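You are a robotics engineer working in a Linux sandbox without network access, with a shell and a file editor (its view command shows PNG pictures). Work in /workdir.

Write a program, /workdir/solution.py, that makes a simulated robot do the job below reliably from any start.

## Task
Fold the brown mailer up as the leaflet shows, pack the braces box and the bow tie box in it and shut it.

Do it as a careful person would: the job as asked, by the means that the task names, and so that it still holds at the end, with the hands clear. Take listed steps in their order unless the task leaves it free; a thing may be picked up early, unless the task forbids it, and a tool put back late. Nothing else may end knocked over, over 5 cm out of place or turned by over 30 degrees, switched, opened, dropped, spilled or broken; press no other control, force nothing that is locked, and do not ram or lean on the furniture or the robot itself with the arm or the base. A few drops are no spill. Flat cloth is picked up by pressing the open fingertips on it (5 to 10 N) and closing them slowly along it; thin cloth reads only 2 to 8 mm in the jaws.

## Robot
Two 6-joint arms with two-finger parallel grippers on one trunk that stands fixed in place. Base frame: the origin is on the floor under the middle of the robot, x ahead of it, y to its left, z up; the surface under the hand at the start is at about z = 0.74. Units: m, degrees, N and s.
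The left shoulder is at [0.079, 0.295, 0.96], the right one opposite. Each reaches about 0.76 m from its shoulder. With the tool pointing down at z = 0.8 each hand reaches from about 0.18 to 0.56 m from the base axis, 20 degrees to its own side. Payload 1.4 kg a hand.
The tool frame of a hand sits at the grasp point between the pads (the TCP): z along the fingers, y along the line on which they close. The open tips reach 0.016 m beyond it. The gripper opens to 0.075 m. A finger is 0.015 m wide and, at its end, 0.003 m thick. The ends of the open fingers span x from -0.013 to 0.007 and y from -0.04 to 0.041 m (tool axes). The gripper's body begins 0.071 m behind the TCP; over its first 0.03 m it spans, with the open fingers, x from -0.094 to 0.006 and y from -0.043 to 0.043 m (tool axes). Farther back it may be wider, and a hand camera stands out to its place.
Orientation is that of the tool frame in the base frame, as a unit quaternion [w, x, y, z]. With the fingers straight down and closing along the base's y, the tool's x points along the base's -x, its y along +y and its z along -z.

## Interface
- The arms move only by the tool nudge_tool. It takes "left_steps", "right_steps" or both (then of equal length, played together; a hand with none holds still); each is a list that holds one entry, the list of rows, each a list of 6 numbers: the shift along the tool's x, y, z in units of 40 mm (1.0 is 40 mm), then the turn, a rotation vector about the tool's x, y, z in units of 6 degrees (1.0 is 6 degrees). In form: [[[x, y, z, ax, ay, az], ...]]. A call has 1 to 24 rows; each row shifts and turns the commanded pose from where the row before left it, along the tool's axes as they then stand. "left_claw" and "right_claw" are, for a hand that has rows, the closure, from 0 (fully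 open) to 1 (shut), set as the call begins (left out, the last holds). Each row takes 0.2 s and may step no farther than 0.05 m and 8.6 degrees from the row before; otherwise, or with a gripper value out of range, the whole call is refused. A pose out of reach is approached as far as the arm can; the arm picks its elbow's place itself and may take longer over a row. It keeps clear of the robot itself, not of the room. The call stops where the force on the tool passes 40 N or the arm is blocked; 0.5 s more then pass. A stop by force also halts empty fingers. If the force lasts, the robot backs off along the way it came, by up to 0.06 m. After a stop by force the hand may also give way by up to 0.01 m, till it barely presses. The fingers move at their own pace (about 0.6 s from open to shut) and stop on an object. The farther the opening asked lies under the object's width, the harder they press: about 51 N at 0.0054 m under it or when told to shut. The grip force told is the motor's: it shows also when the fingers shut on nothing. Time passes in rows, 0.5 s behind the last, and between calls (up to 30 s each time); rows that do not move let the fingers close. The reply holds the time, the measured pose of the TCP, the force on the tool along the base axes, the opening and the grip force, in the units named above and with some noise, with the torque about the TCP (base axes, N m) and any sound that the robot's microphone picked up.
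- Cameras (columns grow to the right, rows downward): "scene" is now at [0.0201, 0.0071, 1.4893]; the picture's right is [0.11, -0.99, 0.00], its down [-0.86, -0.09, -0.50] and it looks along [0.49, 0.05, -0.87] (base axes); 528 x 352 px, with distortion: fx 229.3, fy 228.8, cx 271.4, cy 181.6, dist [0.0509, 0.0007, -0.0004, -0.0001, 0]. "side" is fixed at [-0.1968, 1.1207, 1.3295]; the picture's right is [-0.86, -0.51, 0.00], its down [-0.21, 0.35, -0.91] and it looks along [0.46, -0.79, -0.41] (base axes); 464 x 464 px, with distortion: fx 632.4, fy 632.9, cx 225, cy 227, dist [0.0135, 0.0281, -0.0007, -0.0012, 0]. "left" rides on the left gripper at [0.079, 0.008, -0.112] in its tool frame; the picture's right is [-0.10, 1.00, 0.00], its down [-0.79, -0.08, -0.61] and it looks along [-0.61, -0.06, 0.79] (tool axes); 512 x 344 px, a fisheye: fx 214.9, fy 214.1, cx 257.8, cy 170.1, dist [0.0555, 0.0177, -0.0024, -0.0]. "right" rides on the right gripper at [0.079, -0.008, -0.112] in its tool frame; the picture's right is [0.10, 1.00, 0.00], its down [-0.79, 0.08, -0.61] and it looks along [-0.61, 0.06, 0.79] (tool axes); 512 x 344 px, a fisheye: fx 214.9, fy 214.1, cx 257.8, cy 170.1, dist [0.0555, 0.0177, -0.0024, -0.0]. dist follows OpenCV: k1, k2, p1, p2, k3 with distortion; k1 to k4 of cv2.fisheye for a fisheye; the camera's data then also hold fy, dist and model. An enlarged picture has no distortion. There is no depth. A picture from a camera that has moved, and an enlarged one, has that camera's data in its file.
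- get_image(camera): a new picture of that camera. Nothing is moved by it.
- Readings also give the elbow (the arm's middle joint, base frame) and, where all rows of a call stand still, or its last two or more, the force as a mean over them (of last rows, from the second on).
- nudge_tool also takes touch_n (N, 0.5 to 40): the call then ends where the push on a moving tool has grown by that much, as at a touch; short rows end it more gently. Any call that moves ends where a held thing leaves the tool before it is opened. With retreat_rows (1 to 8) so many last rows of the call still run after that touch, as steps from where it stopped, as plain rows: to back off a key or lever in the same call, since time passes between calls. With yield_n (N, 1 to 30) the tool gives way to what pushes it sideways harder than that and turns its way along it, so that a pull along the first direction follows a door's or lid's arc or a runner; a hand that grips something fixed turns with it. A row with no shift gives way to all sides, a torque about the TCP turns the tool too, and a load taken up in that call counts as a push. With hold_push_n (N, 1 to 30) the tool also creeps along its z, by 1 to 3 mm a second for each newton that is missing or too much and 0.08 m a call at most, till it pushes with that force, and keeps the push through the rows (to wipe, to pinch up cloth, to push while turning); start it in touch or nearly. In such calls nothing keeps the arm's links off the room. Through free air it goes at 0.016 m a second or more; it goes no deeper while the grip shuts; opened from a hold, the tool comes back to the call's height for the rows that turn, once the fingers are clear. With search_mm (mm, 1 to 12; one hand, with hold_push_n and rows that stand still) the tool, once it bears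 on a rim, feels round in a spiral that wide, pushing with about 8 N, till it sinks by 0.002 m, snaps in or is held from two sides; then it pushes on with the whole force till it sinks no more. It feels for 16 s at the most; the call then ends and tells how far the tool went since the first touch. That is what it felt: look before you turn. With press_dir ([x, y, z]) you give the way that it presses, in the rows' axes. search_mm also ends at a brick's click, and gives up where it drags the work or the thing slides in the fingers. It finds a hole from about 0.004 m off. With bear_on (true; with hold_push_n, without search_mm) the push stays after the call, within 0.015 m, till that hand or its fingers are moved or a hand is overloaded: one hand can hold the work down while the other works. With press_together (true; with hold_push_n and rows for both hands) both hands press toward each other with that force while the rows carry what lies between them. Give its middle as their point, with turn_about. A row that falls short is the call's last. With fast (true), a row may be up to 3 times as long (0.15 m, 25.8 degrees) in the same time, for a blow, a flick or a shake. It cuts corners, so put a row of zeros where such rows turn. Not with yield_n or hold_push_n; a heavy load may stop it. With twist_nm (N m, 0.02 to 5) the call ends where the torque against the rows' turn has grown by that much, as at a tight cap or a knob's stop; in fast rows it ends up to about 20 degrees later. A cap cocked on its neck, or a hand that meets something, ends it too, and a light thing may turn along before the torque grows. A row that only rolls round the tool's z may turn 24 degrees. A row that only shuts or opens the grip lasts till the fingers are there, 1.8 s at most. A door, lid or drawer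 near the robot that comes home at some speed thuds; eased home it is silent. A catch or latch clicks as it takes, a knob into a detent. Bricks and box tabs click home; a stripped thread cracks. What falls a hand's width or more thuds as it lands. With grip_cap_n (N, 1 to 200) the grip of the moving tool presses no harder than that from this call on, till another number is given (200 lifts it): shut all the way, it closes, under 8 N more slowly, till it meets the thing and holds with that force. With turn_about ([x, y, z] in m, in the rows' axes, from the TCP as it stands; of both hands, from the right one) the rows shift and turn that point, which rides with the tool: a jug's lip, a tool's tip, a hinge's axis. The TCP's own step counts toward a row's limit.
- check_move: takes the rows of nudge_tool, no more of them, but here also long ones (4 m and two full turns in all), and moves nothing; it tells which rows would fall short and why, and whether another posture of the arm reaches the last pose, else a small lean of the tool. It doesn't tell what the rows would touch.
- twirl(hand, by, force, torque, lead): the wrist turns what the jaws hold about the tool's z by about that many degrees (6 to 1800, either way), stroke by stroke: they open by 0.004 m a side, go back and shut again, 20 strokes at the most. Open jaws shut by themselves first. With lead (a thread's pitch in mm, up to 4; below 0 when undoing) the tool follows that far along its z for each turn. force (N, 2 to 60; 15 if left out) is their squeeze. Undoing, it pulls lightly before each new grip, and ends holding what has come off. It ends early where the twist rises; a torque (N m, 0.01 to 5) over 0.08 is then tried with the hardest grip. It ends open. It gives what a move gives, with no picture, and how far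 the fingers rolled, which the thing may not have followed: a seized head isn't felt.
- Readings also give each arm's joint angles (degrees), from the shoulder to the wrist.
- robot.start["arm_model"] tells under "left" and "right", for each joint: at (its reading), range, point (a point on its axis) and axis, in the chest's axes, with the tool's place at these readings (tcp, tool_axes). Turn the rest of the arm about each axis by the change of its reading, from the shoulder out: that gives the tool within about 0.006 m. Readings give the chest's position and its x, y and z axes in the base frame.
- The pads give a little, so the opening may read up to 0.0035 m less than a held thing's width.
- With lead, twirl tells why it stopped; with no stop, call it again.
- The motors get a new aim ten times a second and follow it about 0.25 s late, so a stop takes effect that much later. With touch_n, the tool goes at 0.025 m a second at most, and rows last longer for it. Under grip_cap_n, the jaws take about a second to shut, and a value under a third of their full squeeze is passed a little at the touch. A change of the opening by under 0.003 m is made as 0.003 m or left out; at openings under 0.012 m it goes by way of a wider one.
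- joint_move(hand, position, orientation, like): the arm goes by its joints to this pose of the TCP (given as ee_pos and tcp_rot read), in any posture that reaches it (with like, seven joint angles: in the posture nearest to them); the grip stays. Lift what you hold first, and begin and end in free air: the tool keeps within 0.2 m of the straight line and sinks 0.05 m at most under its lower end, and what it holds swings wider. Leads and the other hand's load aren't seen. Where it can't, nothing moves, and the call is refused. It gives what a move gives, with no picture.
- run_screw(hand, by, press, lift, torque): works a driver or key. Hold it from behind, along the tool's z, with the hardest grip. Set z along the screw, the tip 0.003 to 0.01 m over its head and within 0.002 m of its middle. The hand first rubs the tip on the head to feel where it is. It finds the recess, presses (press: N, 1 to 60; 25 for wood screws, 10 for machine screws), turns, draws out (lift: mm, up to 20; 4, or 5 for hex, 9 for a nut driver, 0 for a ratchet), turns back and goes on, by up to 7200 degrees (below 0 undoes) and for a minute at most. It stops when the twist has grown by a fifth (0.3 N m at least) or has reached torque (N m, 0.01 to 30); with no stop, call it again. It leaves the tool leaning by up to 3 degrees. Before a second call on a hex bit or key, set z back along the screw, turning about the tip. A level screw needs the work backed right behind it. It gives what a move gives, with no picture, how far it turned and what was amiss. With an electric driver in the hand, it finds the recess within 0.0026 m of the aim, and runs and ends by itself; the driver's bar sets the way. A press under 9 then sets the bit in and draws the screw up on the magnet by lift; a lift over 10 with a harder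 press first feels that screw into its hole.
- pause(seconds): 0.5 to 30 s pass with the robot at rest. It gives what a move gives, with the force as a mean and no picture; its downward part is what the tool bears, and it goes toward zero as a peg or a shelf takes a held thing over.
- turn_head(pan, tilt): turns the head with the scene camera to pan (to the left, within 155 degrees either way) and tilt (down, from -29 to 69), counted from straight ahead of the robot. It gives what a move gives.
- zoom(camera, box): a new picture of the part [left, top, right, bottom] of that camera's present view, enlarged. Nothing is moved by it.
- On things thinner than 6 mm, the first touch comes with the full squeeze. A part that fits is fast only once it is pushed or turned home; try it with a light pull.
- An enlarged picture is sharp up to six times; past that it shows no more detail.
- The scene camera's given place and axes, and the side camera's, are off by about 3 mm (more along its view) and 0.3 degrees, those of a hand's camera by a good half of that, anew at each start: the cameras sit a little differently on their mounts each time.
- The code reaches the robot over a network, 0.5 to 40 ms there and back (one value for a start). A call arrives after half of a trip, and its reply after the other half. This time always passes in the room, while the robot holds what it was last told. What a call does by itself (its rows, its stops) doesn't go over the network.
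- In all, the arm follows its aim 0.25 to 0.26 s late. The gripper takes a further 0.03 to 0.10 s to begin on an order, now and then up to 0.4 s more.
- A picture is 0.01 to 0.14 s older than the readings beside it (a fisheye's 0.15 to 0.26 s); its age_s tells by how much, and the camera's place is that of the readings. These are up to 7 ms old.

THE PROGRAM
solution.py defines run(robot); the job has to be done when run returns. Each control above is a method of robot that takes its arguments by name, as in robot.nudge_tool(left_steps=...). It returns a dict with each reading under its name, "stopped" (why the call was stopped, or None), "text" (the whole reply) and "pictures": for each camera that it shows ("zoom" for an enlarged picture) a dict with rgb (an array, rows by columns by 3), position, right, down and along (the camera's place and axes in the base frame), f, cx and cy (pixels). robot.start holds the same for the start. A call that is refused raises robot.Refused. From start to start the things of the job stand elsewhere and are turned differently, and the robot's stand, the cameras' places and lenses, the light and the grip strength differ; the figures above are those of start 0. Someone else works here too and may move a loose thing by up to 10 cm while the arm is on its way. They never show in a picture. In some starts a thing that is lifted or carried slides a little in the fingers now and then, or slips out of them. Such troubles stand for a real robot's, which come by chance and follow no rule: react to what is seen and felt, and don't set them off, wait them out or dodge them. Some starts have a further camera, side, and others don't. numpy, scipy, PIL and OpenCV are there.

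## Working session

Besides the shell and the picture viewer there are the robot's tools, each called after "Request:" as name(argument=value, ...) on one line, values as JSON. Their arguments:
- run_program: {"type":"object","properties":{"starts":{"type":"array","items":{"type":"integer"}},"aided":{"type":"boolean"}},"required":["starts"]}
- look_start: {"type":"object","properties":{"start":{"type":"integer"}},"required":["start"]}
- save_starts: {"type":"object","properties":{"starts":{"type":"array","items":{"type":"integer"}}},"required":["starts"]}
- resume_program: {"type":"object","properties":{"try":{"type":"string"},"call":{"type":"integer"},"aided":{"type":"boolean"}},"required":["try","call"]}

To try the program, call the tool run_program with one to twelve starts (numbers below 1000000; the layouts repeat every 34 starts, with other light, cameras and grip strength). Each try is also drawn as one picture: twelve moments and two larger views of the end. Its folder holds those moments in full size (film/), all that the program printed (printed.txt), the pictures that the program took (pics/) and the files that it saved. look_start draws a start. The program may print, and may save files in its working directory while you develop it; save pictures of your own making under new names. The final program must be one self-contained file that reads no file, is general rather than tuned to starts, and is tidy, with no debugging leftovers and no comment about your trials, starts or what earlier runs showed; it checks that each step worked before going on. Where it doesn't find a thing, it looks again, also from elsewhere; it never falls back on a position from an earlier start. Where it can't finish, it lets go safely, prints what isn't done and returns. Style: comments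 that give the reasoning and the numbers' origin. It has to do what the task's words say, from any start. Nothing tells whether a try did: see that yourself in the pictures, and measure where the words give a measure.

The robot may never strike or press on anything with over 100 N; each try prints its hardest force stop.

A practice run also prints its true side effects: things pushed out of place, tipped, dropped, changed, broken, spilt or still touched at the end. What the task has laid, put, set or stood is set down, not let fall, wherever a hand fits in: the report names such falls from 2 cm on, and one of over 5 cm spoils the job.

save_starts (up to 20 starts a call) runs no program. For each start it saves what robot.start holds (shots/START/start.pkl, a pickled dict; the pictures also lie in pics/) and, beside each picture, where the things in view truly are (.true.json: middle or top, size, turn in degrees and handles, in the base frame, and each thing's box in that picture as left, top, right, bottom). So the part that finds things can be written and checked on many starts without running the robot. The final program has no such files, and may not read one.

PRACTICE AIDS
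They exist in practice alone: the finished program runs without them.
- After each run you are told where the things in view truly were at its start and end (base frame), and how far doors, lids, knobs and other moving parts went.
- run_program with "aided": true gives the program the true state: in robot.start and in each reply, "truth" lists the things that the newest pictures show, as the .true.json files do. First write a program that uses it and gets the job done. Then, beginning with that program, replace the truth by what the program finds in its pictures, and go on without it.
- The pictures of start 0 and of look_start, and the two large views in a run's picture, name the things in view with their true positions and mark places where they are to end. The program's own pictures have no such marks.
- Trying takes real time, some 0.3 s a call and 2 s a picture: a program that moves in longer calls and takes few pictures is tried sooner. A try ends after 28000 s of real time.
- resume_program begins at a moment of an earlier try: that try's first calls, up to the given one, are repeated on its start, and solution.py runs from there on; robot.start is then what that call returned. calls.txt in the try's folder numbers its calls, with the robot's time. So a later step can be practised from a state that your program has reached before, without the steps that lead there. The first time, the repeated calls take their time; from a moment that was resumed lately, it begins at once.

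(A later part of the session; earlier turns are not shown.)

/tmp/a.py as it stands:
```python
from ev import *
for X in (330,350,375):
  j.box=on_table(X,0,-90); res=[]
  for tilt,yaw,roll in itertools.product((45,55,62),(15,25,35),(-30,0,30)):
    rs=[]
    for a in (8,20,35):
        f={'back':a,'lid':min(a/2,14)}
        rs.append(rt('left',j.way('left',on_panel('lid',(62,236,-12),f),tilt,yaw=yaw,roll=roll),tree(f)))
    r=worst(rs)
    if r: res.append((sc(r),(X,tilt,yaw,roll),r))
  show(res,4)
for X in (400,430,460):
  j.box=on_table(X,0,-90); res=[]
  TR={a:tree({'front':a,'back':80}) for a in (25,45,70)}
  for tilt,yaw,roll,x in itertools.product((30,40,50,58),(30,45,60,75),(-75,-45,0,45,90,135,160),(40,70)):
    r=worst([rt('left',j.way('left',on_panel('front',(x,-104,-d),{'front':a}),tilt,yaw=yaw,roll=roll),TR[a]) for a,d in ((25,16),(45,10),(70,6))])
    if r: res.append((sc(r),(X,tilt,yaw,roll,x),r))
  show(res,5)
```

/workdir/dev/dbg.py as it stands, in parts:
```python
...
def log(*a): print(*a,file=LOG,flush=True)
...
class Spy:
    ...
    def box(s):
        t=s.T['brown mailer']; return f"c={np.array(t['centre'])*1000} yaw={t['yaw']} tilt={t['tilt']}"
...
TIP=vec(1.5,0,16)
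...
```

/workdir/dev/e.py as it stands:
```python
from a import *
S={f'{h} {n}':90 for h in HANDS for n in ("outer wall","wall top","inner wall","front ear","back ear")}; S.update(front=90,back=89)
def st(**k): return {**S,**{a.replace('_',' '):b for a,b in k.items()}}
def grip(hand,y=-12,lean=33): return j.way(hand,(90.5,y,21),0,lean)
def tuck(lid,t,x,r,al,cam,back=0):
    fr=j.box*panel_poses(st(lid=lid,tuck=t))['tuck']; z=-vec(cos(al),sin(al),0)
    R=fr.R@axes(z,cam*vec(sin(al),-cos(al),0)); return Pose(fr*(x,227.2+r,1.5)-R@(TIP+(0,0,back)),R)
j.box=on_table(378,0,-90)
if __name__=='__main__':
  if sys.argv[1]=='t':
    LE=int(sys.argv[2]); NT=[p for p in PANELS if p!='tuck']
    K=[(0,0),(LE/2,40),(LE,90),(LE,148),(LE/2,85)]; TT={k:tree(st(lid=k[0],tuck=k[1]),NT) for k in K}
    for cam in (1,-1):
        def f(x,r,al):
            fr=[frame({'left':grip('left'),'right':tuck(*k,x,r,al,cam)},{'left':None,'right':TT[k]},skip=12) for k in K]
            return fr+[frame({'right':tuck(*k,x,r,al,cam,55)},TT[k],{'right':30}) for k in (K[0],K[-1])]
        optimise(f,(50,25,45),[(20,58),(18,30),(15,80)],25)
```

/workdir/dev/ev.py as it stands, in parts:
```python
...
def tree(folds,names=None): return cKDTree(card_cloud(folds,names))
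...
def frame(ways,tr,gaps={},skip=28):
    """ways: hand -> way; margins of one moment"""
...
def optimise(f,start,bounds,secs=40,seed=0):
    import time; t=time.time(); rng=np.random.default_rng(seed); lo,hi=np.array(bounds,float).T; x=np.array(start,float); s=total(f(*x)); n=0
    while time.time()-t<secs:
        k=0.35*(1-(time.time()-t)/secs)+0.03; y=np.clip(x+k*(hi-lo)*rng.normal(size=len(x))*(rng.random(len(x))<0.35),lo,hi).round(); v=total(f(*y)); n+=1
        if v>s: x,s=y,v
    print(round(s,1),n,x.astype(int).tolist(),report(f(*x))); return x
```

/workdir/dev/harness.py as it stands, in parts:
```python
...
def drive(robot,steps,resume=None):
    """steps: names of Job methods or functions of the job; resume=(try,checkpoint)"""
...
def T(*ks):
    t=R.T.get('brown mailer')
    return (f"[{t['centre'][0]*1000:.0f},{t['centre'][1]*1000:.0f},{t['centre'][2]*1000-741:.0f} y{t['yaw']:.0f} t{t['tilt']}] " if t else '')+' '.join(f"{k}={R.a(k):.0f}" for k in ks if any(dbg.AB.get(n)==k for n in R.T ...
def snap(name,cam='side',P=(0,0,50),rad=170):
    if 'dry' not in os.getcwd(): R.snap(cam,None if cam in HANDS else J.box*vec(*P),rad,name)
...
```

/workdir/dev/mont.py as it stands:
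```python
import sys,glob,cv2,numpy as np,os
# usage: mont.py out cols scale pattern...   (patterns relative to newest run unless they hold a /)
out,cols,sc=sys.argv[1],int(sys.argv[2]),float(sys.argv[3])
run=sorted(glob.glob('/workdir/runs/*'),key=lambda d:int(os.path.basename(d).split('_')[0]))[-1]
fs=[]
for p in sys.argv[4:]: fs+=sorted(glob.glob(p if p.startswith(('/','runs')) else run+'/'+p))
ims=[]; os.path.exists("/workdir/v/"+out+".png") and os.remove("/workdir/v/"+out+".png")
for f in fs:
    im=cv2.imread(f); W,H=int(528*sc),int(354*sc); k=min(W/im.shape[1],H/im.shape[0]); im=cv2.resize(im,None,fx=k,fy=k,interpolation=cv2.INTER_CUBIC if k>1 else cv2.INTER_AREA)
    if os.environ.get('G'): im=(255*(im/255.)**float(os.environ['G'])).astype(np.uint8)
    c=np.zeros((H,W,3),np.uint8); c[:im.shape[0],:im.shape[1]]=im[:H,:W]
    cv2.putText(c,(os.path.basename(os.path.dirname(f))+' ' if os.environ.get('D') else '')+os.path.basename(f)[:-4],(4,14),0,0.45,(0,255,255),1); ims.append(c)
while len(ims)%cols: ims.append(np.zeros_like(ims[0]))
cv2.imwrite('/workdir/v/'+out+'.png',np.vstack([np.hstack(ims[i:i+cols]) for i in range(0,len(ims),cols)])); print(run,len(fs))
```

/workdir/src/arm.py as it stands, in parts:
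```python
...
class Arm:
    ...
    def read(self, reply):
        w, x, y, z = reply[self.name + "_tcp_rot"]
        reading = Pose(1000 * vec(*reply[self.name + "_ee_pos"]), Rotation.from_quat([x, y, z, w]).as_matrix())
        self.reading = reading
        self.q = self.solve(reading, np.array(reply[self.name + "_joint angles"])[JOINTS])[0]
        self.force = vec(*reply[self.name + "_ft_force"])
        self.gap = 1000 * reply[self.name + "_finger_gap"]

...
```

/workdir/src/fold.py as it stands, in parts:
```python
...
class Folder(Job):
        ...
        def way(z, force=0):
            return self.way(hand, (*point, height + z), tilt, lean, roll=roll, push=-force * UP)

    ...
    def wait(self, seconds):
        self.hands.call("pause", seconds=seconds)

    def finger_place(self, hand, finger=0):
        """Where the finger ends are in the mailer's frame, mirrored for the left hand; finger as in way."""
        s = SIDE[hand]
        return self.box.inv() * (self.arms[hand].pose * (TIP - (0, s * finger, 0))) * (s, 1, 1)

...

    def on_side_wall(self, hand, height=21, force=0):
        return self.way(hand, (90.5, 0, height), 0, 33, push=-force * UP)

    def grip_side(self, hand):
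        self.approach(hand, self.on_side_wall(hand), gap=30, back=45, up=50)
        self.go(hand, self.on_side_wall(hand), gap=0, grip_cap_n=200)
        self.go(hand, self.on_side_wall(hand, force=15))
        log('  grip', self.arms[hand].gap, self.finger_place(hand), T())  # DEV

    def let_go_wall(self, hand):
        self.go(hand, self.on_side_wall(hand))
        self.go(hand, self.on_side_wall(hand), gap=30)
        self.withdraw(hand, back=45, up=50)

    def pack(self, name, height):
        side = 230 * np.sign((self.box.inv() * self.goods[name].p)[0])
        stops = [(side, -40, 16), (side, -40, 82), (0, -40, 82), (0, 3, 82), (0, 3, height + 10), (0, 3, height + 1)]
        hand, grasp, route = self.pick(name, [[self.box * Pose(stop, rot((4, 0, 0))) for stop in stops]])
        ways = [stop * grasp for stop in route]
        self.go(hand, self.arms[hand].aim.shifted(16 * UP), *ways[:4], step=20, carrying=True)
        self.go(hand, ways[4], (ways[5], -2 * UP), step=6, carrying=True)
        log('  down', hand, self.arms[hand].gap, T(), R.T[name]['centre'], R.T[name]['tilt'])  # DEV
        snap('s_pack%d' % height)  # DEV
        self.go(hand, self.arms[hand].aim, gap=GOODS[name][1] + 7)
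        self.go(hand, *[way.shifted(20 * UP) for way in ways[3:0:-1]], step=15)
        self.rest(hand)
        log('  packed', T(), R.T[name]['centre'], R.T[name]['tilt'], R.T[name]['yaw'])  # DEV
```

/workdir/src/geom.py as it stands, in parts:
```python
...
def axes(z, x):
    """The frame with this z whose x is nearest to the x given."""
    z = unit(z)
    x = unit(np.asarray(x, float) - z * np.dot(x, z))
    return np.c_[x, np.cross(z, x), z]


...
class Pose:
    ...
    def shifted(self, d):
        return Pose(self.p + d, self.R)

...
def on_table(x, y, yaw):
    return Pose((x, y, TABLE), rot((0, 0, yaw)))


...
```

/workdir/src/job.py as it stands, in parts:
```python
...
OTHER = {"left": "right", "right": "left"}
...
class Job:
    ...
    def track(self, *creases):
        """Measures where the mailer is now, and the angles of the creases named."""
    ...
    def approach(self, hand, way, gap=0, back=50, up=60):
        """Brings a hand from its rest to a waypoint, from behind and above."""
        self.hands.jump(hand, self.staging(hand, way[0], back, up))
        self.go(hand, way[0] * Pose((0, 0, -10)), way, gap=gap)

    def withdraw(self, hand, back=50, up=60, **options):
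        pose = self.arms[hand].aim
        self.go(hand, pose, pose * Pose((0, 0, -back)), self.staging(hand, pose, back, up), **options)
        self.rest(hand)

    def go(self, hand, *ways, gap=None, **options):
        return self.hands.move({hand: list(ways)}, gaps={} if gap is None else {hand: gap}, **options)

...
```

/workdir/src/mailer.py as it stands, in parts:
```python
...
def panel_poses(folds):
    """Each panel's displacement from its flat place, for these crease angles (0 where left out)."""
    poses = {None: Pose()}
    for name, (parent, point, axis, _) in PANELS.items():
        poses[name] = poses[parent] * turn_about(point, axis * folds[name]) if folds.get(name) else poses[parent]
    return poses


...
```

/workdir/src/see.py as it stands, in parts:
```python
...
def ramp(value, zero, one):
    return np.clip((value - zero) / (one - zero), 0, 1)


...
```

```bash
cd /workdir/dev; cat > g.py <<'E'
from e import *
def wing(w,lid,first,last,u=33,r=45,out=0):
    fr=panel_poses(st(lid=lid,right_wing=w))['right wing']; t,y,ro=vec(*first)+(vec(*last)-first)*ramp(w,0,140)
    return j.way('right',fr*(82+u,117.5+r,-3)+(out,0,0),t,0,y,ro)
if sys.argv[1]=='w':
    K=[(-15,-35),(0,-35),(45,-28),(90,-32),(125,-40),(152,-45)]; TT={k:tree(st(lid=k[1],right_wing=max(0,k[0]),tuck=85,left_wing=90)) for k in K}
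    TH=tree(st(lid=-25,left_wing=90,tuck=85),['left wing','lid','tuck'])
    def f(*x):
        fr=[frame({'left':grip('left',x[6]),'right':wing(*k,x[:3],x[3:6])},{'left':TH,'right':TT[k]},skip=28) for k in K]
        return fr+[frame({'right':wing(*K[0],x[:3],x[3:6],out=35)},TT[K[0]])]
    optimise(f,(55,-20,20,50,25,0,-12),[(30,80),(-50,0),(-90,90),(30,80),(-10,50),(-90,90),(-25,0)],60)
else:
    def fork(lid,tilt,lean,x,roll,r,gap=66):
        p=panel_poses(st(lid=lid))['lid']*(x,117.5+r,0)
        R=j.box.R@rot((0,tilt,0))@rot((lean,0,0))@axes(-UP,(roll,0,0)); P=j.box*p-j.box.R@rot((0,tilt,0))@rot((lean,0,0))@(0,gap/2,0)
        return Pose(P-R@TIP,R)
    K=[(-35,55),(0,70),(30,70),(60,50),(80,45),(90,45)]; TT={k:tree(st(lid=k[0],tuck=100,left_wing=90,right_wing=90),[p for p in PANELS if p not in('lid','tuck')]) for k in K}
    for roll in (1,-1):
      for hr in (0,92,-88):
        def f(t,x,ht,hl,hy):
            return [frame({'left':j.way('left',(92,hy,64),ht,hl,0,hr),'right':fork(k[0],t,0,x,roll,k[1])},{'left':TT[k],'right':None},{'right':66},skip=20) for k in K]
        print(roll,hr); optimise(f,(25,30,25,20,-20),[(0,40),(0,50),(10,45),(0,40),(-40,20)],12)
E
python3 g.py w > /tmp/o & python3 g.py c; wait; cat /tmp/o
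```

```text
1 0
33.9 546 [36, 0, 45, 0, -13] {}
1 92
22.5 510 [36, 29, 45, 21, -40] {'lcard': [19, 19, 19, 13, 17, 19]}
1 -88
25.2 509 [36, 0, 45, 0, 20] {'lj': [18, 18, 18, 18, 18, 18]}
-1 0
0.5 445 [40, 50, 45, 0, -13] {'rj': [9, 7, 5, 4, 4, 4]}
-1 92
0.4 403 [40, 50, 45, 21, -40] {'lcard': [19, 19, 19, 13, 17, 19], 'rj': [9, 7, 5, 4, 4, 4]}
-1 -88
0.5 441 [40, 50, 45, 0, 20] {'lj': [18, 18, 18, 18, 18, 18], 'rj': [9, 7, 5, 4, 4, 4]}
8.1 1980 [75, -4, -27, 43, -7, -90, -20] {'lplat': [33, 33, 33, 33, 33, 33], 'lcard': [18, 18, 18, 18, 18, 18], 'rj': [12, 12, 22, 33, 29, 21, 12], 'rtab': [34, 39, 58, 83, 103, 106, 34], 'rcard': [6, 8, 15, 22, 23, 17, 40]}
```

```bash
cd /workdir; python3 - <<'E'
p='src/fold.py'; s=open(p).read()
s=s.replace('''    def on_side_wall(self, hand, height=21, force=0):
        return self.way(hand, (90.5, 0, height), 0, 33, push=-force * UP)
''','''    def on_side_wall(self, hand, height=21, force=0, y=0):
        return self.way(hand, (90.5, y, height), 0, 33, push=-force * UP)
''')
a=s.index('    def grip_side('); b=s.index('    def pack(')
s=s[:a]+'''    def grip_side(self, hand):
        self.approach(hand, self.on_side_wall(hand, y=-14), gap=30, back=45, up=50)
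        self.go(hand, self.arms[hand].aim, gap=0, grip_cap_n=200)
        self.go(hand, self.on_side_wall(hand, force=15, y=-14))
        log('  grip', self.arms[hand].gap, self.finger_place(hand), T())  # DEV

    def let_go_wall(self, hand):
        self.go(hand, self.arms[hand].aim)
        self.go(hand, self.arms[hand].aim, gap=30)
        self.withdraw(hand, back=45, up=50)

    def fold_tuck(self):
        def pinch(lid, tuck):
            frame = self.box * panel_poses({"back": 89, "lid": lid, "tuck": tuck})["tuck"]
            R = frame.R @ axes((-cos(55), -sin(55), 0), (sin(55), -cos(55), 0))
            return Pose(frame * (45, 227.2 + 26, CARD / 2) - R @ TIP, R)

        self.grip_side("left")
        self.approach("right", (pinch(0, 0), np.zeros(3)), gap=40, back=60, up=20)
        self.go("right", pinch(0, 0), gap=0, grip_cap_n=200)
        log('  pinched', self.arms["right"].gap, T('B', 'lid', 'tuck'))  # DEV
        self.go("right", *[pinch(-70 * ramp(a, 0, 110), a) for a in np.linspace(12, 146, 12)], step=10)
        log('  bent', T('B', 'lid', 'tuck', 'rw'))  # DEV
        self.wait(7)
        snap('s_tuck', P=(0, 80, 80))  # DEV
        log('  bent', T('B', 'lid', 'tuck', 'rw'))  # DEV
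        self.go("right", pinch(-60, 125), pinch(-48, 105), pinch(-35, 85), step=10)
        self.go("right", pinch(-35, 85), gap=24)
        self.withdraw("right", back=60, up=20)
        self.folds.update(lid=-35, tuck=85)
        log('  set', T('B', 'lid', 'tuck', 'rw'))  # DEV

    def fold_wing(self, hand):
        def behind(angle, force=0, out=0):
            lid = self.folds["lid"] + np.interp(angle, (0, 30, 90, 152), (0, 8, 2, -10)) * (force > 0)
            frame = panel_poses({"back": 89, "lid": lid, "right wing": angle})["right wing"]
            tilt, yaw, roll = vec(72, -8, -25) + vec(-26, 6, -55) * ramp(angle, 0, 140)
            return self.way(hand, frame * (82 + 33, 117.5 + 45, -3) + (out, 0, 0), tilt, 0, yaw, roll, frame.R @ (force * UP))

        k = ('B', 'lid', 'tuck', hand[0] + 'w')  # DEV
        if hand == "left":
            self.let_go_wall("left")
            self.grip_side("right")
        self.approach(hand, behind(-25, out=35), back=25, up=50)
        self.go(hand, behind(-25))
        for a in np.linspace(0, 150, 11):
            self.go(hand, behind(a, 1 + 3 * ramp(a, 0, 20)), step=8)
            log('  ', a, T(*k))  # DEV
        self.wait(7)
        snap('s_wing' + hand, P=(0, 80, 80))  # DEV
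        self.go(hand, *[behind(a) for a in (120, 95, 65)], step=12)
        self.withdraw(hand, back=40, up=50)
        self.folds[hand + " wing"] = 88
        if hand == "left":
            self.let_go_wall("right")
            self.track()
        log('  set', T(*k))  # DEV

'''+s[b:]
s=s.replace('(0, 3, 82), (0, 3, height + 10), (0, 3, height + 1)]','(0, 0, 82), (0, 0, height + 10), (0, 0, height)]').replace('Pose(stop, rot((4, 0, 0)))','Pose(stop)').replace('(side, -40, 16), (side, -40, 82), (0, -40, 82), ','(side, -15, 16), (side, -15, 82), (0, -15, 82), ')
open(p,'w').write(s)
E
cat > solution.py <<'E'
import sys; sys.path.insert(0,'/workdir/dev')
from harness import *
def back(j):
    j.grip_side('right'); g=j.arms['right'].aim; goal=on_table(378,0,-90); e=goal*j.box.inv()*g
    j.go('right',g,g.shifted(3*UP),e.shifted(3*UP),e,step=10,turn=2); j.box=goal; j.let_go_wall('right'); j.track()
def run(robot): drive(robot,[back,'fold_tuck',('fold_wing','right'),('fold_wing','left'),('pack','braces box',3),('pack','bow tie box',21)],('066_start33','lock_side_left'))
E
CM=8 python3 dev/dry.py 33
```

```text
grip_side:274 {'@right front ear/finger': 2}
grip_side:275 {'@right front ear/finger': 2}
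 {'@right front ear/finger': 2, '@right wall top/finger': 1, '@right outer wall/finger': 2}
let_go_wall:279 {'@right front ear/finger': 2}
fold_tuck:289/grip_side:274 {'@left front ear/finger': 2}
fold_tuck:289/grip_side:275 {'@left front ear/finger': 2}
fold_tuck:293 {'@tuck/finger': 1, '@tuck/body': 1, '@lid/finger': 1, '@right wing/body': 2}
fold_tuck:298 {'@lid/finger': 1, '@tuck/finger': 1}
fold_tuck:299 {'@lid/finger': 1}
fold_tuck:300/withdraw:141 {'@lid/finger': 1}
fold_tuck:300/withdraw:142/rest:23 {'JUMP tuck/finger': 5}
JUMP out of range right [ -4.  66.  56.  92.  22. -12.]
STOPPED fold_wing_right the right hand cannot reach there [ -4.  70.  53.  91.  22. -10.] 0.0 ['fold_wing:315', 'approach:137', 'go:145']
dry ok
```

```bash
cd /workdir/dev; cat > g2.py <<'E'
from e import *
def wing(w,lid,first,last,u=33,r=45,out=0):
    fr=panel_poses(st(lid=lid,right_wing=w))['right wing']; t,y,ro=vec(*first)+(vec(*last)-first)*ramp(w,0,140)
    return j.way('right',fr*(82+u,117.5+r,-3)+(out,0,0),t,0,y,ro)
L=int(sys.argv[1]); j.box=on_table(int(sys.argv[2]),0,-90)
K=[(-28,L),(30,L+7),(60,L+7),(90,L+2),(125,L-5),(152,L-10)]; TT={k:tree(st(lid=k[1],right_wing=max(0,k[0]),tuck=85,left_wing=90)) for k in K}
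def f(*x):
    fr=[frame({'right':wing(*k,x[:3],x[3:6])},TT[k],skip=28) for k in K]; o=wing(*K[0],x[:3],x[3:6],out=35)[0]
    return fr+[frame({'right':o},TT[K[0]]),frame({'right':(o*Pose((0,0,-45))).shifted(15*UP)},TT[K[0]])]
optimise(f,(58,3,0,48,5,-70),[(30,80),(-50,20),(-90,90),(30,80),(-10,50),(-90,90)],40)
E
python3 g2.py -35 378 > /tmp/o & python3 g2.py -28 378; wait; cat /tmp/o
```

```text
14.3 1992 [71, 1, -32, 52, -5, -90] {'rj': [16, 20, 24, 28, 26, 19, 16, 16], 'rtab': [38, 53, 61, 73, 86, 87, 38, 68], 'rcard': [9, 11, 20, 24, 23, 14, 36, 40]}
12.7 2001 [70, 0, -36, 52, -5, -90] {'rj': [17, 21, 25, 29, 26, 19, 17, 14], 'rtab': [31, 52, 62, 74, 86, 86, 31, 62], 'rcard': [8, 10, 19, 24, 25, 15, 36, 40]}
```

```bash
cd /workdir; python3 - <<'E'
p='src/fold.py'; s=open(p).read()
s=s.replace('vec(72, -8, -25) + vec(-26, 6, -55)','vec(69, 3, -33) + vec(-17, -7, -52)').replace('self.approach(hand, behind(-25, out=35), back=25, up=50)\n        self.go(hand, behind(-25))','self.approach(hand, behind(-28, out=35), back=45, up=15)\n        self.go(hand, behind(-28))')
s=s.replace('''        self.withdraw(hand, back=40, up=50)
        self.folds[hand + " wing"] = 88
''','''        self.folds[hand + " wing"] = 88
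        self.withdraw(hand, back=60, up=20)
''').replace('''        self.withdraw("right", back=60, up=20)
        self.folds.update(lid=-35, tuck=85)
''','''        self.folds.update(lid=-35, tuck=85)
        self.withdraw("right", back=60, up=20)
''')
open(p,'w').write(s)
E
CM=8 python3 dev/dry.py 33 | grep -v "ear/finger"
```

```text
fold_tuck:293 {'@tuck/finger': 1, '@tuck/body': 1, '@lid/finger': 1, '@right wing/body': 2}
fold_tuck:298 {'@lid/finger': 1, '@tuck/finger': 1}
fold_tuck:299 {'@lid/finger': 1}
fold_wing:318 {'@right wing/finger': 6}
fold_wing:322 {'@right wing/finger': 2}
fold_wing:318 {'@left wing/finger': 5}
fold_wing:322 {'@left wing/finger': 2}
pack:336 {'@left wing/body': 3}
pack:339 {'@left wing/finger': 2}
pack:340 {'@left wing/finger': 1}
pack:336 {'@tuck/wrist': 5}
pack:339 {'@tuck/wrist': 5}
dry ok
```

```bash
cd /workdir; python3 - <<'E'
p='src/fold.py'; s=open(p).read()
s=s.replace('(0, 0, 82), (0, 0, height + 10), (0, 0, height)]','(0, 3, 82), (0, 3, height + 10), (0, 3, height + 1)]').replace('Pose(stop)','Pose(stop, rot((4, 0, 0)))')
s=s.replace('''        if hand == "left":
            self.let_go_wall("left")
            self.grip_side("right")
        self.approach(hand, behind(-28''','''        self.grip_side(OTHER[hand])
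        self.approach(hand, behind(-28''').replace('''        if hand == "left":
            self.let_go_wall("right")
            self.track()
        log('  set', T(*k))''','''        self.let_go_wall(OTHER[hand])
        self.track()
        log('  set', T(*k))''').replace('''        self.withdraw("right", back=60, up=20)
''','''        self.withdraw("right", back=60, up=20)
        self.let_go_wall("left")
        self.track()
''')
open(p,'w').write(s)
E
sed -i "s/'fold_tuck',.*\],(/'fold_tuck',('pack','braces box',3),('pack','bow tie box',21),('fold_wing','right'),('fold_wing','left')],(/" solution.py; CM=15 python3 dev/dry.py 33 | grep -v "ear/finger"
```

```text
grip_side:273/approach:137 {'@front/finger': 9}
let_go_wall:280 {'@front/finger': 9}
let_go_wall:281/withdraw:141 {'@front/finger': 9}
fold_tuck:289/grip_side:273/approach:137 {'@front/finger': 9}
fold_tuck:291 {'@tuck/finger': 9}
fold_tuck:293 {'@tuck/finger': 1, '@tuck/body': 1, '@lid/finger': 1, '@right wing/body': 2}
fold_tuck:298 {'@lid/finger': 1, '@tuck/finger': 1}
fold_tuck:299 {'@lid/finger': 1}
fold_tuck:301/withdraw:141 {'@tuck/finger': 15}
fold_tuck:302/let_go_wall:280 {'@front/finger': 9}
fold_tuck:302/let_go_wall:281/withdraw:141 {'@front/finger': 9}
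pack:335 {'@left wall top/finger': 13}
pack:338 {'@front/finger': 8}
pack:339 {'@front/finger': 14}
pack:335 {'@tuck/wrist': 15}
fold_wing:314/grip_side:273/approach:137 {'@front/finger': 9}
fold_wing:316 {'@right wing/finger': 10}
fold_wing:318 {'@right wing/finger': 11}
fold_wing:322 {'@right wing/finger': 2}
fold_wing:325/let_go_wall:280 {'@front/finger': 9}
fold_wing:325/let_go_wall:281/withdraw:141 {'@front/finger': 9}
fold_wing:316 {'@left wing/finger': 10}
fold_wing:318 {'@left wing/finger': 11}
fold_wing:322 {'@left wing/finger': 2}
dry ok
```

Request:
resume_program(try="066_start33", call=345, aided=true)

```text
start 33: the program ran to its end; ended at 757 s after 102 calls; force stops 1, the hardest at 44 N; side effects: wj mailer right side is still touched; wj mailer right inner is still touched; wj mailer left dust is still touched; picture: runs/067_start33/film.png
truly, at the start (base frame, m): brown mailer middle [0.35, -0.066, 0.741], turned -94.0 degrees; braces box middle [0.349, -0.449, 0.749], turned 81.0 degrees; brown mailer inside top [0.354, -0.066, 0.743], turned -94.0 degrees; bow tie box middle [0.418, 0.261, 0.749], turned -157.0 degrees; brown mailer right inner wall middle [0.336, -0.256, 0.741], turned to 0.0 degrees (shut 90.0, open 0.0); brown mailer left wall top middle [0.362, 0.092, 0.741], turned to 0.0 degrees (shut 90.0, open 0.0); brown mailer left outer wall middle [0.359, 0.058, 0.741], turned to -0.0 degrees (shut 90.0, open 0.0); brown mailer left front ear middle [0.273, 0.055, 0.741], turned to -0.0 degrees (shut 90.0, open 0.0); brown mailer right wall top middle [0.338, -0.223, 0.741], turned to 0.0 degrees (shut 90.0, open 0.0); brown mailer left inner wall middle [0.364, 0.125, 0.741], turned to 0.0 degrees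 (shut 90.0, open 0.0); brown mailer right outer wall middle [0.341, -0.189, 0.741], turned to -0.0 degrees (shut 90.0, open 0.0); brown mailer right back ear middle [0.427, -0.187, 0.741], turned to 0.0 degrees (shut 90.0, open 0.0); brown mailer left back ear middle [0.444, 0.042, 0.741], turned to 0.0 degrees (shut 90.0, open 0.0); brown mailer right front ear middle [0.256, -0.174, 0.741], turned to -0.0 degrees (shut 90.0, open 0.0); brown mailer front wall middle [0.263, -0.059, 0.741], turned to -0.0 degrees (shut 90.0, open 0.0); brown mailer back wall middle [0.437, -0.072, 0.741], turned to -0.0 degrees (shut 90.0, open 0.0)
truly, at the end (base frame, m): brown mailer middle [0.373, -0.04, 0.742], turned -68.0 degrees; braces box middle [0.376, -0.038, 0.752], turned 112.0 degrees; brown mailer inside top [0.376, -0.038, 0.743], turned -68.0 degrees; bow tie box middle [0.366, 0.227, 0.749], turned 90.0 degrees; brown mailer right front ear middle [0.377, -0.135, 0.771], turned to 89.5 degrees (shut 90.0, open 0.0); brown mailer left lid wing middle [0.378, 0.075, 0.858], turned to 5.8 degrees (shut 90.0, open 0.0); brown mailer right inner wall middle [0.405, -0.12, 0.773], turned to 96.2 degrees (shut 90.0, open 0.0); brown mailer right outer wall middle [0.408, -0.126, 0.772], turned to 89.7 degrees (shut 90.0, open 0.0); brown mailer right wall top middle [0.406, -0.123, 0.803], turned to 84.2 degrees (shut 90.0, open 0.0); brown mailer right back ear middle [0.435, -0.112, 0.77], turned to 89.5 degrees (shut 90.0, open 0.0); brown mailer left wall top middle [0.339, 0.044, 0.803], turned to 84.8 degrees (shut 90.0, open 0.0); brown mailer lid middle [0.419, -0.021, 0.857], turned to 4.0 degrees (shut 90.0, open 0.0); brown mailer front wall middle [0.32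, -0.061, 0.772], turned to 89.5 degrees (shut 90.0, open 0.0); brown mailer tuck flap middle [0.389, -0.033, 0.912], turned to 85.2 degrees (shut 90.0, open 0.0); brown mailer right lid wing middle [0.459, -0.118, 0.858], turned to -1.4 degrees (shut 90.0, open 0.0); brown mailer left inner wall middle [0.34, 0.04, 0.774], turned to 94.5 degrees (shut 90.0, open 0.0)
truly, parts that move: brown mailer right inner wall turns from 90 (shut) to 0 (open) degrees: 0 at the start, 0 to 109.6 on the way, 96.2 at the end; brown mailer left wall top turns from 90 (shut) to 0 (open) degrees: 0 at the start, -0.2 to 98.8 on the way, 84.8 at the end; brown mailer left outer wall turns from 90 (shut) to 0 (open) degrees: -0 at the start, -0.1 to 90.4 on the way, 89.6 at the end; brown mailer left front ear turns from 90 (shut) to 0 (open) degrees: -0 at the start, -0 to 90 on the way, 89.5 at the end; brown mailer right wall top turns from 90 (shut) to 0 (open) degrees: 0 at the start, 0 to 98.8 on the way, 84.2 at the end; brown mailer left inner wall turns from 90 (shut) to 0 (open) degrees: 0 at the start, -0.1 to 99.2 on the way, 94.5 at the end; brown mailer right outer wall turns from 90 (shut) to 0 (open) degrees: -0 at the start, -0 to 90.3 on the way, 89.7 at the end; brown mailer right back ear turns from 90 (shut) to 0 (open) degrees: 0 at the start, 0 to 89.8 on the way, 89.5 at the end
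```

```bash
cd /workdir; dev/L; G=0.7 python3 dev/mont.py m 3 1 's_*.png'
```

```text
  grip 8.5 [ 91.7 -17.1  19.7] [417,10,1 y-95 t1] 
   ~~ 350 nudge_tool [-39. -11.   0.] 5.0 
  track [383.3  -4.3 -90.4] [378,-1,0 y-90 t0] 
== back call 355 t 605
  grip 8.5 [ 91.7 -16.5  19.9] [379,-1,1 y-90 t0] 
  pinched 2.1 [379,-1,1 y-90 t0] B=89 lid=0 tuck=-1
  bent [379,-1,1 y-90 t1] B=86 lid=-66 tuck=144 rw=0
  bent [379,-1,1 y-90 t0] B=86 lid=-65 tuck=144 rw=0
  track [386.6  -4.1 -90.4] [379,-1,0 y-90 t0] 
  set [379,-1,0 y-90 t0] B=89 lid=-36 tuck=86 rw=0
== fold_tuck call 375 t 640
  goods braces box 0.82 [ 350.8 -452.1  740. ] 80
  gap 51.7
  down right 51.7 [379,-1,0 y-90 t0]  [0.383, -0.001, 0.753] 3
  packed [379,-1,0 y-90 t0]  [0.383, -0.001, 0.752] 0 90.0
== pack_bracesbox_3 call 390 t 669
  goods bow tie box 0.62 [426.  370.1 740. ] 0
  gap 53.900000000000006
   ~~ 399 nudge_tool [ 2. -9.  0.] 0.0 pack:335
   ~~ 400 nudge_tool [ 11. -43.   0.] 0.0 pack:335
   >> 400 stopped in row 17 (left hand): the force on the tool passed its limit  []
  down left 0.0 [392,-53,0 y-90 t0]  [0.366, 0.227, 0.749] 0
   ~~ 403 nudge_tool [ 1. -8.  0.] 2.0 pack:339
  packed [392,-62,0 y-88 t0]  [0.366, 0.227, 0.749] 0 90.0
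== pack_bowtiebox_21 call 404 t 700
  grip 0.0 [101.6 -35.    9.3] [392,-62,0 y-88 t0] 
   ~~ 410 nudge_tool [-19.  19.   5.] 6.0 fold_wing:315/approach:137
   ~~ 411 nudge_tool [-2. 11. -5.] 14.0 fold_wing:316
   0.0 [371,-32,0 y-68 t0] B=89 lid=-38 tuck=86 rw=-2
   15.0 [371,-32,0 y-68 t0] B=89 lid=-38 tuck=86 rw=-2
   30.0 [371,-32,0 y-68 t0] B=89 lid=-38 tuck=86 rw=-2
   45.0 [371,-32,0 y-68 t0] B=89 lid=-38 tuck=86 rw=-2
   60.0 [371,-32,0 y-68 t0] B=89 lid=-38 tuck=86 rw=-2
   75.0 [371,-32,0 y-68 t0] B=89 lid=-38 tuck=86 rw=-2
   90.0 [371,-32,0 y-68 t0] B=89 lid=-38 tuck=86 rw=-2
   105.0 [371,-32,0 y-68 t0] B=89 lid=-38 tuck=85 rw=-2
   120.0 [371,-32,0 y-68 t0] B=89 lid=-38 tuck=85 rw=-2
   135.0 [371,-32,0 y-68 t0] B=89 lid=-38 tuck=85 rw=-2
   150.0 [371,-32,0 y-68 t0] B=89 lid=-38 tuck=85 rw=-2
   ~~ 429 nudge_tool [ 1. -6.  0.] 0.0 fold_wing:325/let_go_wall:280
  track [377.2 -42.3 -68.9] [372,-38,0 y-68 t0] 
  set [372,-38,0 y-68 t0] B=89 lid=-37 tuck=85 rw=-2
== fold_wing_right call 432 t 740
  grip 8.5 [ 90.9 -18.5  18.2] [373,-39,1 y-68 t0] 
   0.0 [373,-39,1 y-68 t0] B=90 lid=-28 tuck=85 lw=6
   15.0 [373,-39,1 y-68 t1] B=90 lid=-20 tuck=85 lw=10
   30.0 [373,-39,2 y-68 t1] B=91 lid=-10 tuck=85 lw=11
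   45.0 [373,-39,2 y-68 t1] B=91 lid=-3 tuck=85 lw=9
   60.0 [373,-40,2 y-68 t1] B=91 lid=1 tuck=85 lw=8
   75.0 [373,-40,1 y-68 t1] B=91 lid=2 tuck=85 lw=10
   90.0 [373,-40,1 y-68 t1] B=91 lid=4 tuck=85 lw=10
   105.0 [373,-40,1 y-68 t0] B=91 lid=4 tuck=85 lw=6
STOPPED fold_wing_left the left hand cannot reach there [ 14.  27. 134. -17.  44. 120.] 0.0 ['fold_wing:318', 'go:145']
/workdir/runs/067_start33 4
```

View /workdir/v/m.png

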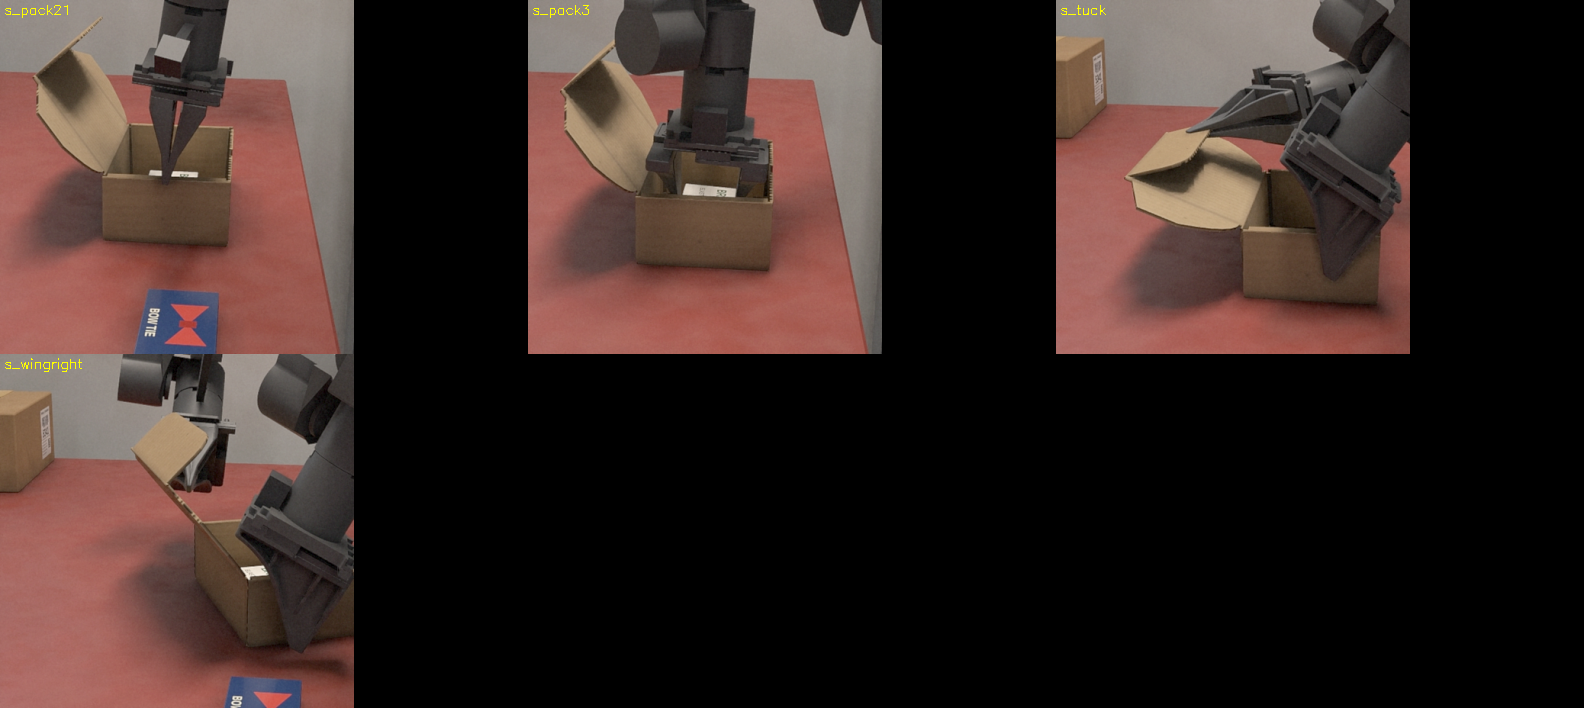

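```bash
cd /workdir/dev; cat > g3.py <<'E'
from e import *
def grip(hand,y,lean,z=36): return j.way(hand,(90.5,y,z),0,lean)
def wing(w,lid,first,last,u=33,r=38,out=0):
    fr=panel_poses(st(lid=lid,right_wing=w))['right wing']; t,y,ro=vec(*first)+(vec(*last)-first)*ramp(w,0,140)
    return j.way('right',fr*(82+u,117.5+r,-3)+(out,0,0),t,0,y,ro)
j.box=on_table(380,0,-90)
if sys.argv[1]=='w':
    K=[(-28,0),(30,12),(60,7),(90,0),(125,-7),(152,-11)]; TT={k:tree(st(lid=k[1],right_wing=max(0,k[0]),left_wing=90)) for k in K}
    TH=tree(st(lid=13,left_wing=90),['left wing','lid','tuck','front'])
    def f(*x):
        fr=[frame({'left':grip('left',*x[6:]),'right':wing(*k,x[:3],x[3:6])},{'left':TH,'right':TT[k]},{'left':8},skip={'right':28,'left':0}) for k in K]; o=wing(*K[0],x[:3],x[3:6],out=35)[0]
        return fr+[frame({'right':o},TT[K[0]]),frame({'right':(o*Pose((0,0,-45))).shifted(15*UP)},TT[K[0]])]
    optimise(f,(55,-15,10,55,30,0,-20,45,40),[(30,80),(-50,20),(-90,90),(30,80),(-10,50),(-90,90),(-35,0),(30,55),(25,44)],90)
else:
    NT=[p for p in PANELS if p!='tuck']
    for LE in (-72,-82):
        K=[(0,0),(LE/2,55),(LE,110),(LE,146),(-45,85)]; TT={k:tree(st(lid=k[0],tuck=k[1],left_wing=90,right_wing=90),NT) for k in K}
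        def f(x,r,al):
            fr=[frame({'left':grip('left',-22,45,40),'right':tuck(*k,x,r,al,1)},{'left':None,'right':TT[k]},skip=12) for k in K]
            return fr+[frame({'right':tuck(*k,x,r,al,1,55)},TT[k],{'right':30}) for k in (K[0],K[-1])]
        optimise(f,(50,28,75),[(10,60),(22,34),(40,95)],40)
E
python3 g3.py w > /tmp/o & python3 g3.py t; wait; cat /tmp/o
```

```text
17.1 1693 [10, 32, 54] {'lplat': [28, 28, 28, 28, 28], 'rj': [28, 52, 53, 17, 54, 16, 53], 'rcard': [40, 40, 33, 17, 40, 40, 40], '_h': [70, 70, 63, 45, 58]}
17.6 1704 [10, 34, 53] {'lplat': [28, 28, 28, 28, 28], 'rj': [29, 43, 55, 31, 54, 17, 53], 'rcard': [40, 40, 33, 17, 40, 40, 40]}
5.3 2748 [53, -5, -42, 74, 18, 90, -10, 53, 44] {'ltab': [36, 36, 36, 36, 36, 36], 'lcard': [8, 8, 8, 8, 8, 8], 'rj': [34, 30, 27, 27, 31, 34, 31, 16], 'rcard': [12, 14, 20, 23, 20, 20, 35, 40]}
```

```bash
cd /workdir/dev; python3 - <<'E'
s=open('g3.py').read()
s=s.replace("fr=[frame({'left':grip('left',*x[6:]),'right':wing(*k,x[:3],x[3:6])},{'left':TH,'right':TT[k]},{'left':8},skip={'right':28,'left':0}) for k in K]","fr=[frame({'right':wing(*k,x[:3],x[3:6])},TT[k],skip=28) for k in K]")
s=s.replace("optimise(f,(55,-15,10,55,30,0,-20,45,40),[(30,80),(-50,20),(-90,90),(30,80),(-10,50),(-90,90),(-35,0),(30,55),(25,44)],90)","m=int(sys.argv[2]); optimise(f,(55,-15,10,55,30,0),[(30,80),(-50,20),(-m,m),(30,80),(-10,60),(-m,m)],30)")
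open('g3.py','w').write(s)
E
python3 g3.py w 15 > /tmp/o & python3 g3.py w 45; wait; cat /tmp/o
```

```text
21.5 1625 [57, -3, -9, 70, 34, -22] {'rj': [30, 28, 29, 33, 29, 22, 30, 17], 'rcard': [14, 13, 19, 24, 29, 17, 34, 40]}
21.3 1664 [57, -3, -12, 70, 35, -15] {'rj': [30, 28, 29, 34, 31, 24, 30, 17], 'rcard': [14, 13, 18, 24, 29, 17, 34, 40]}
```

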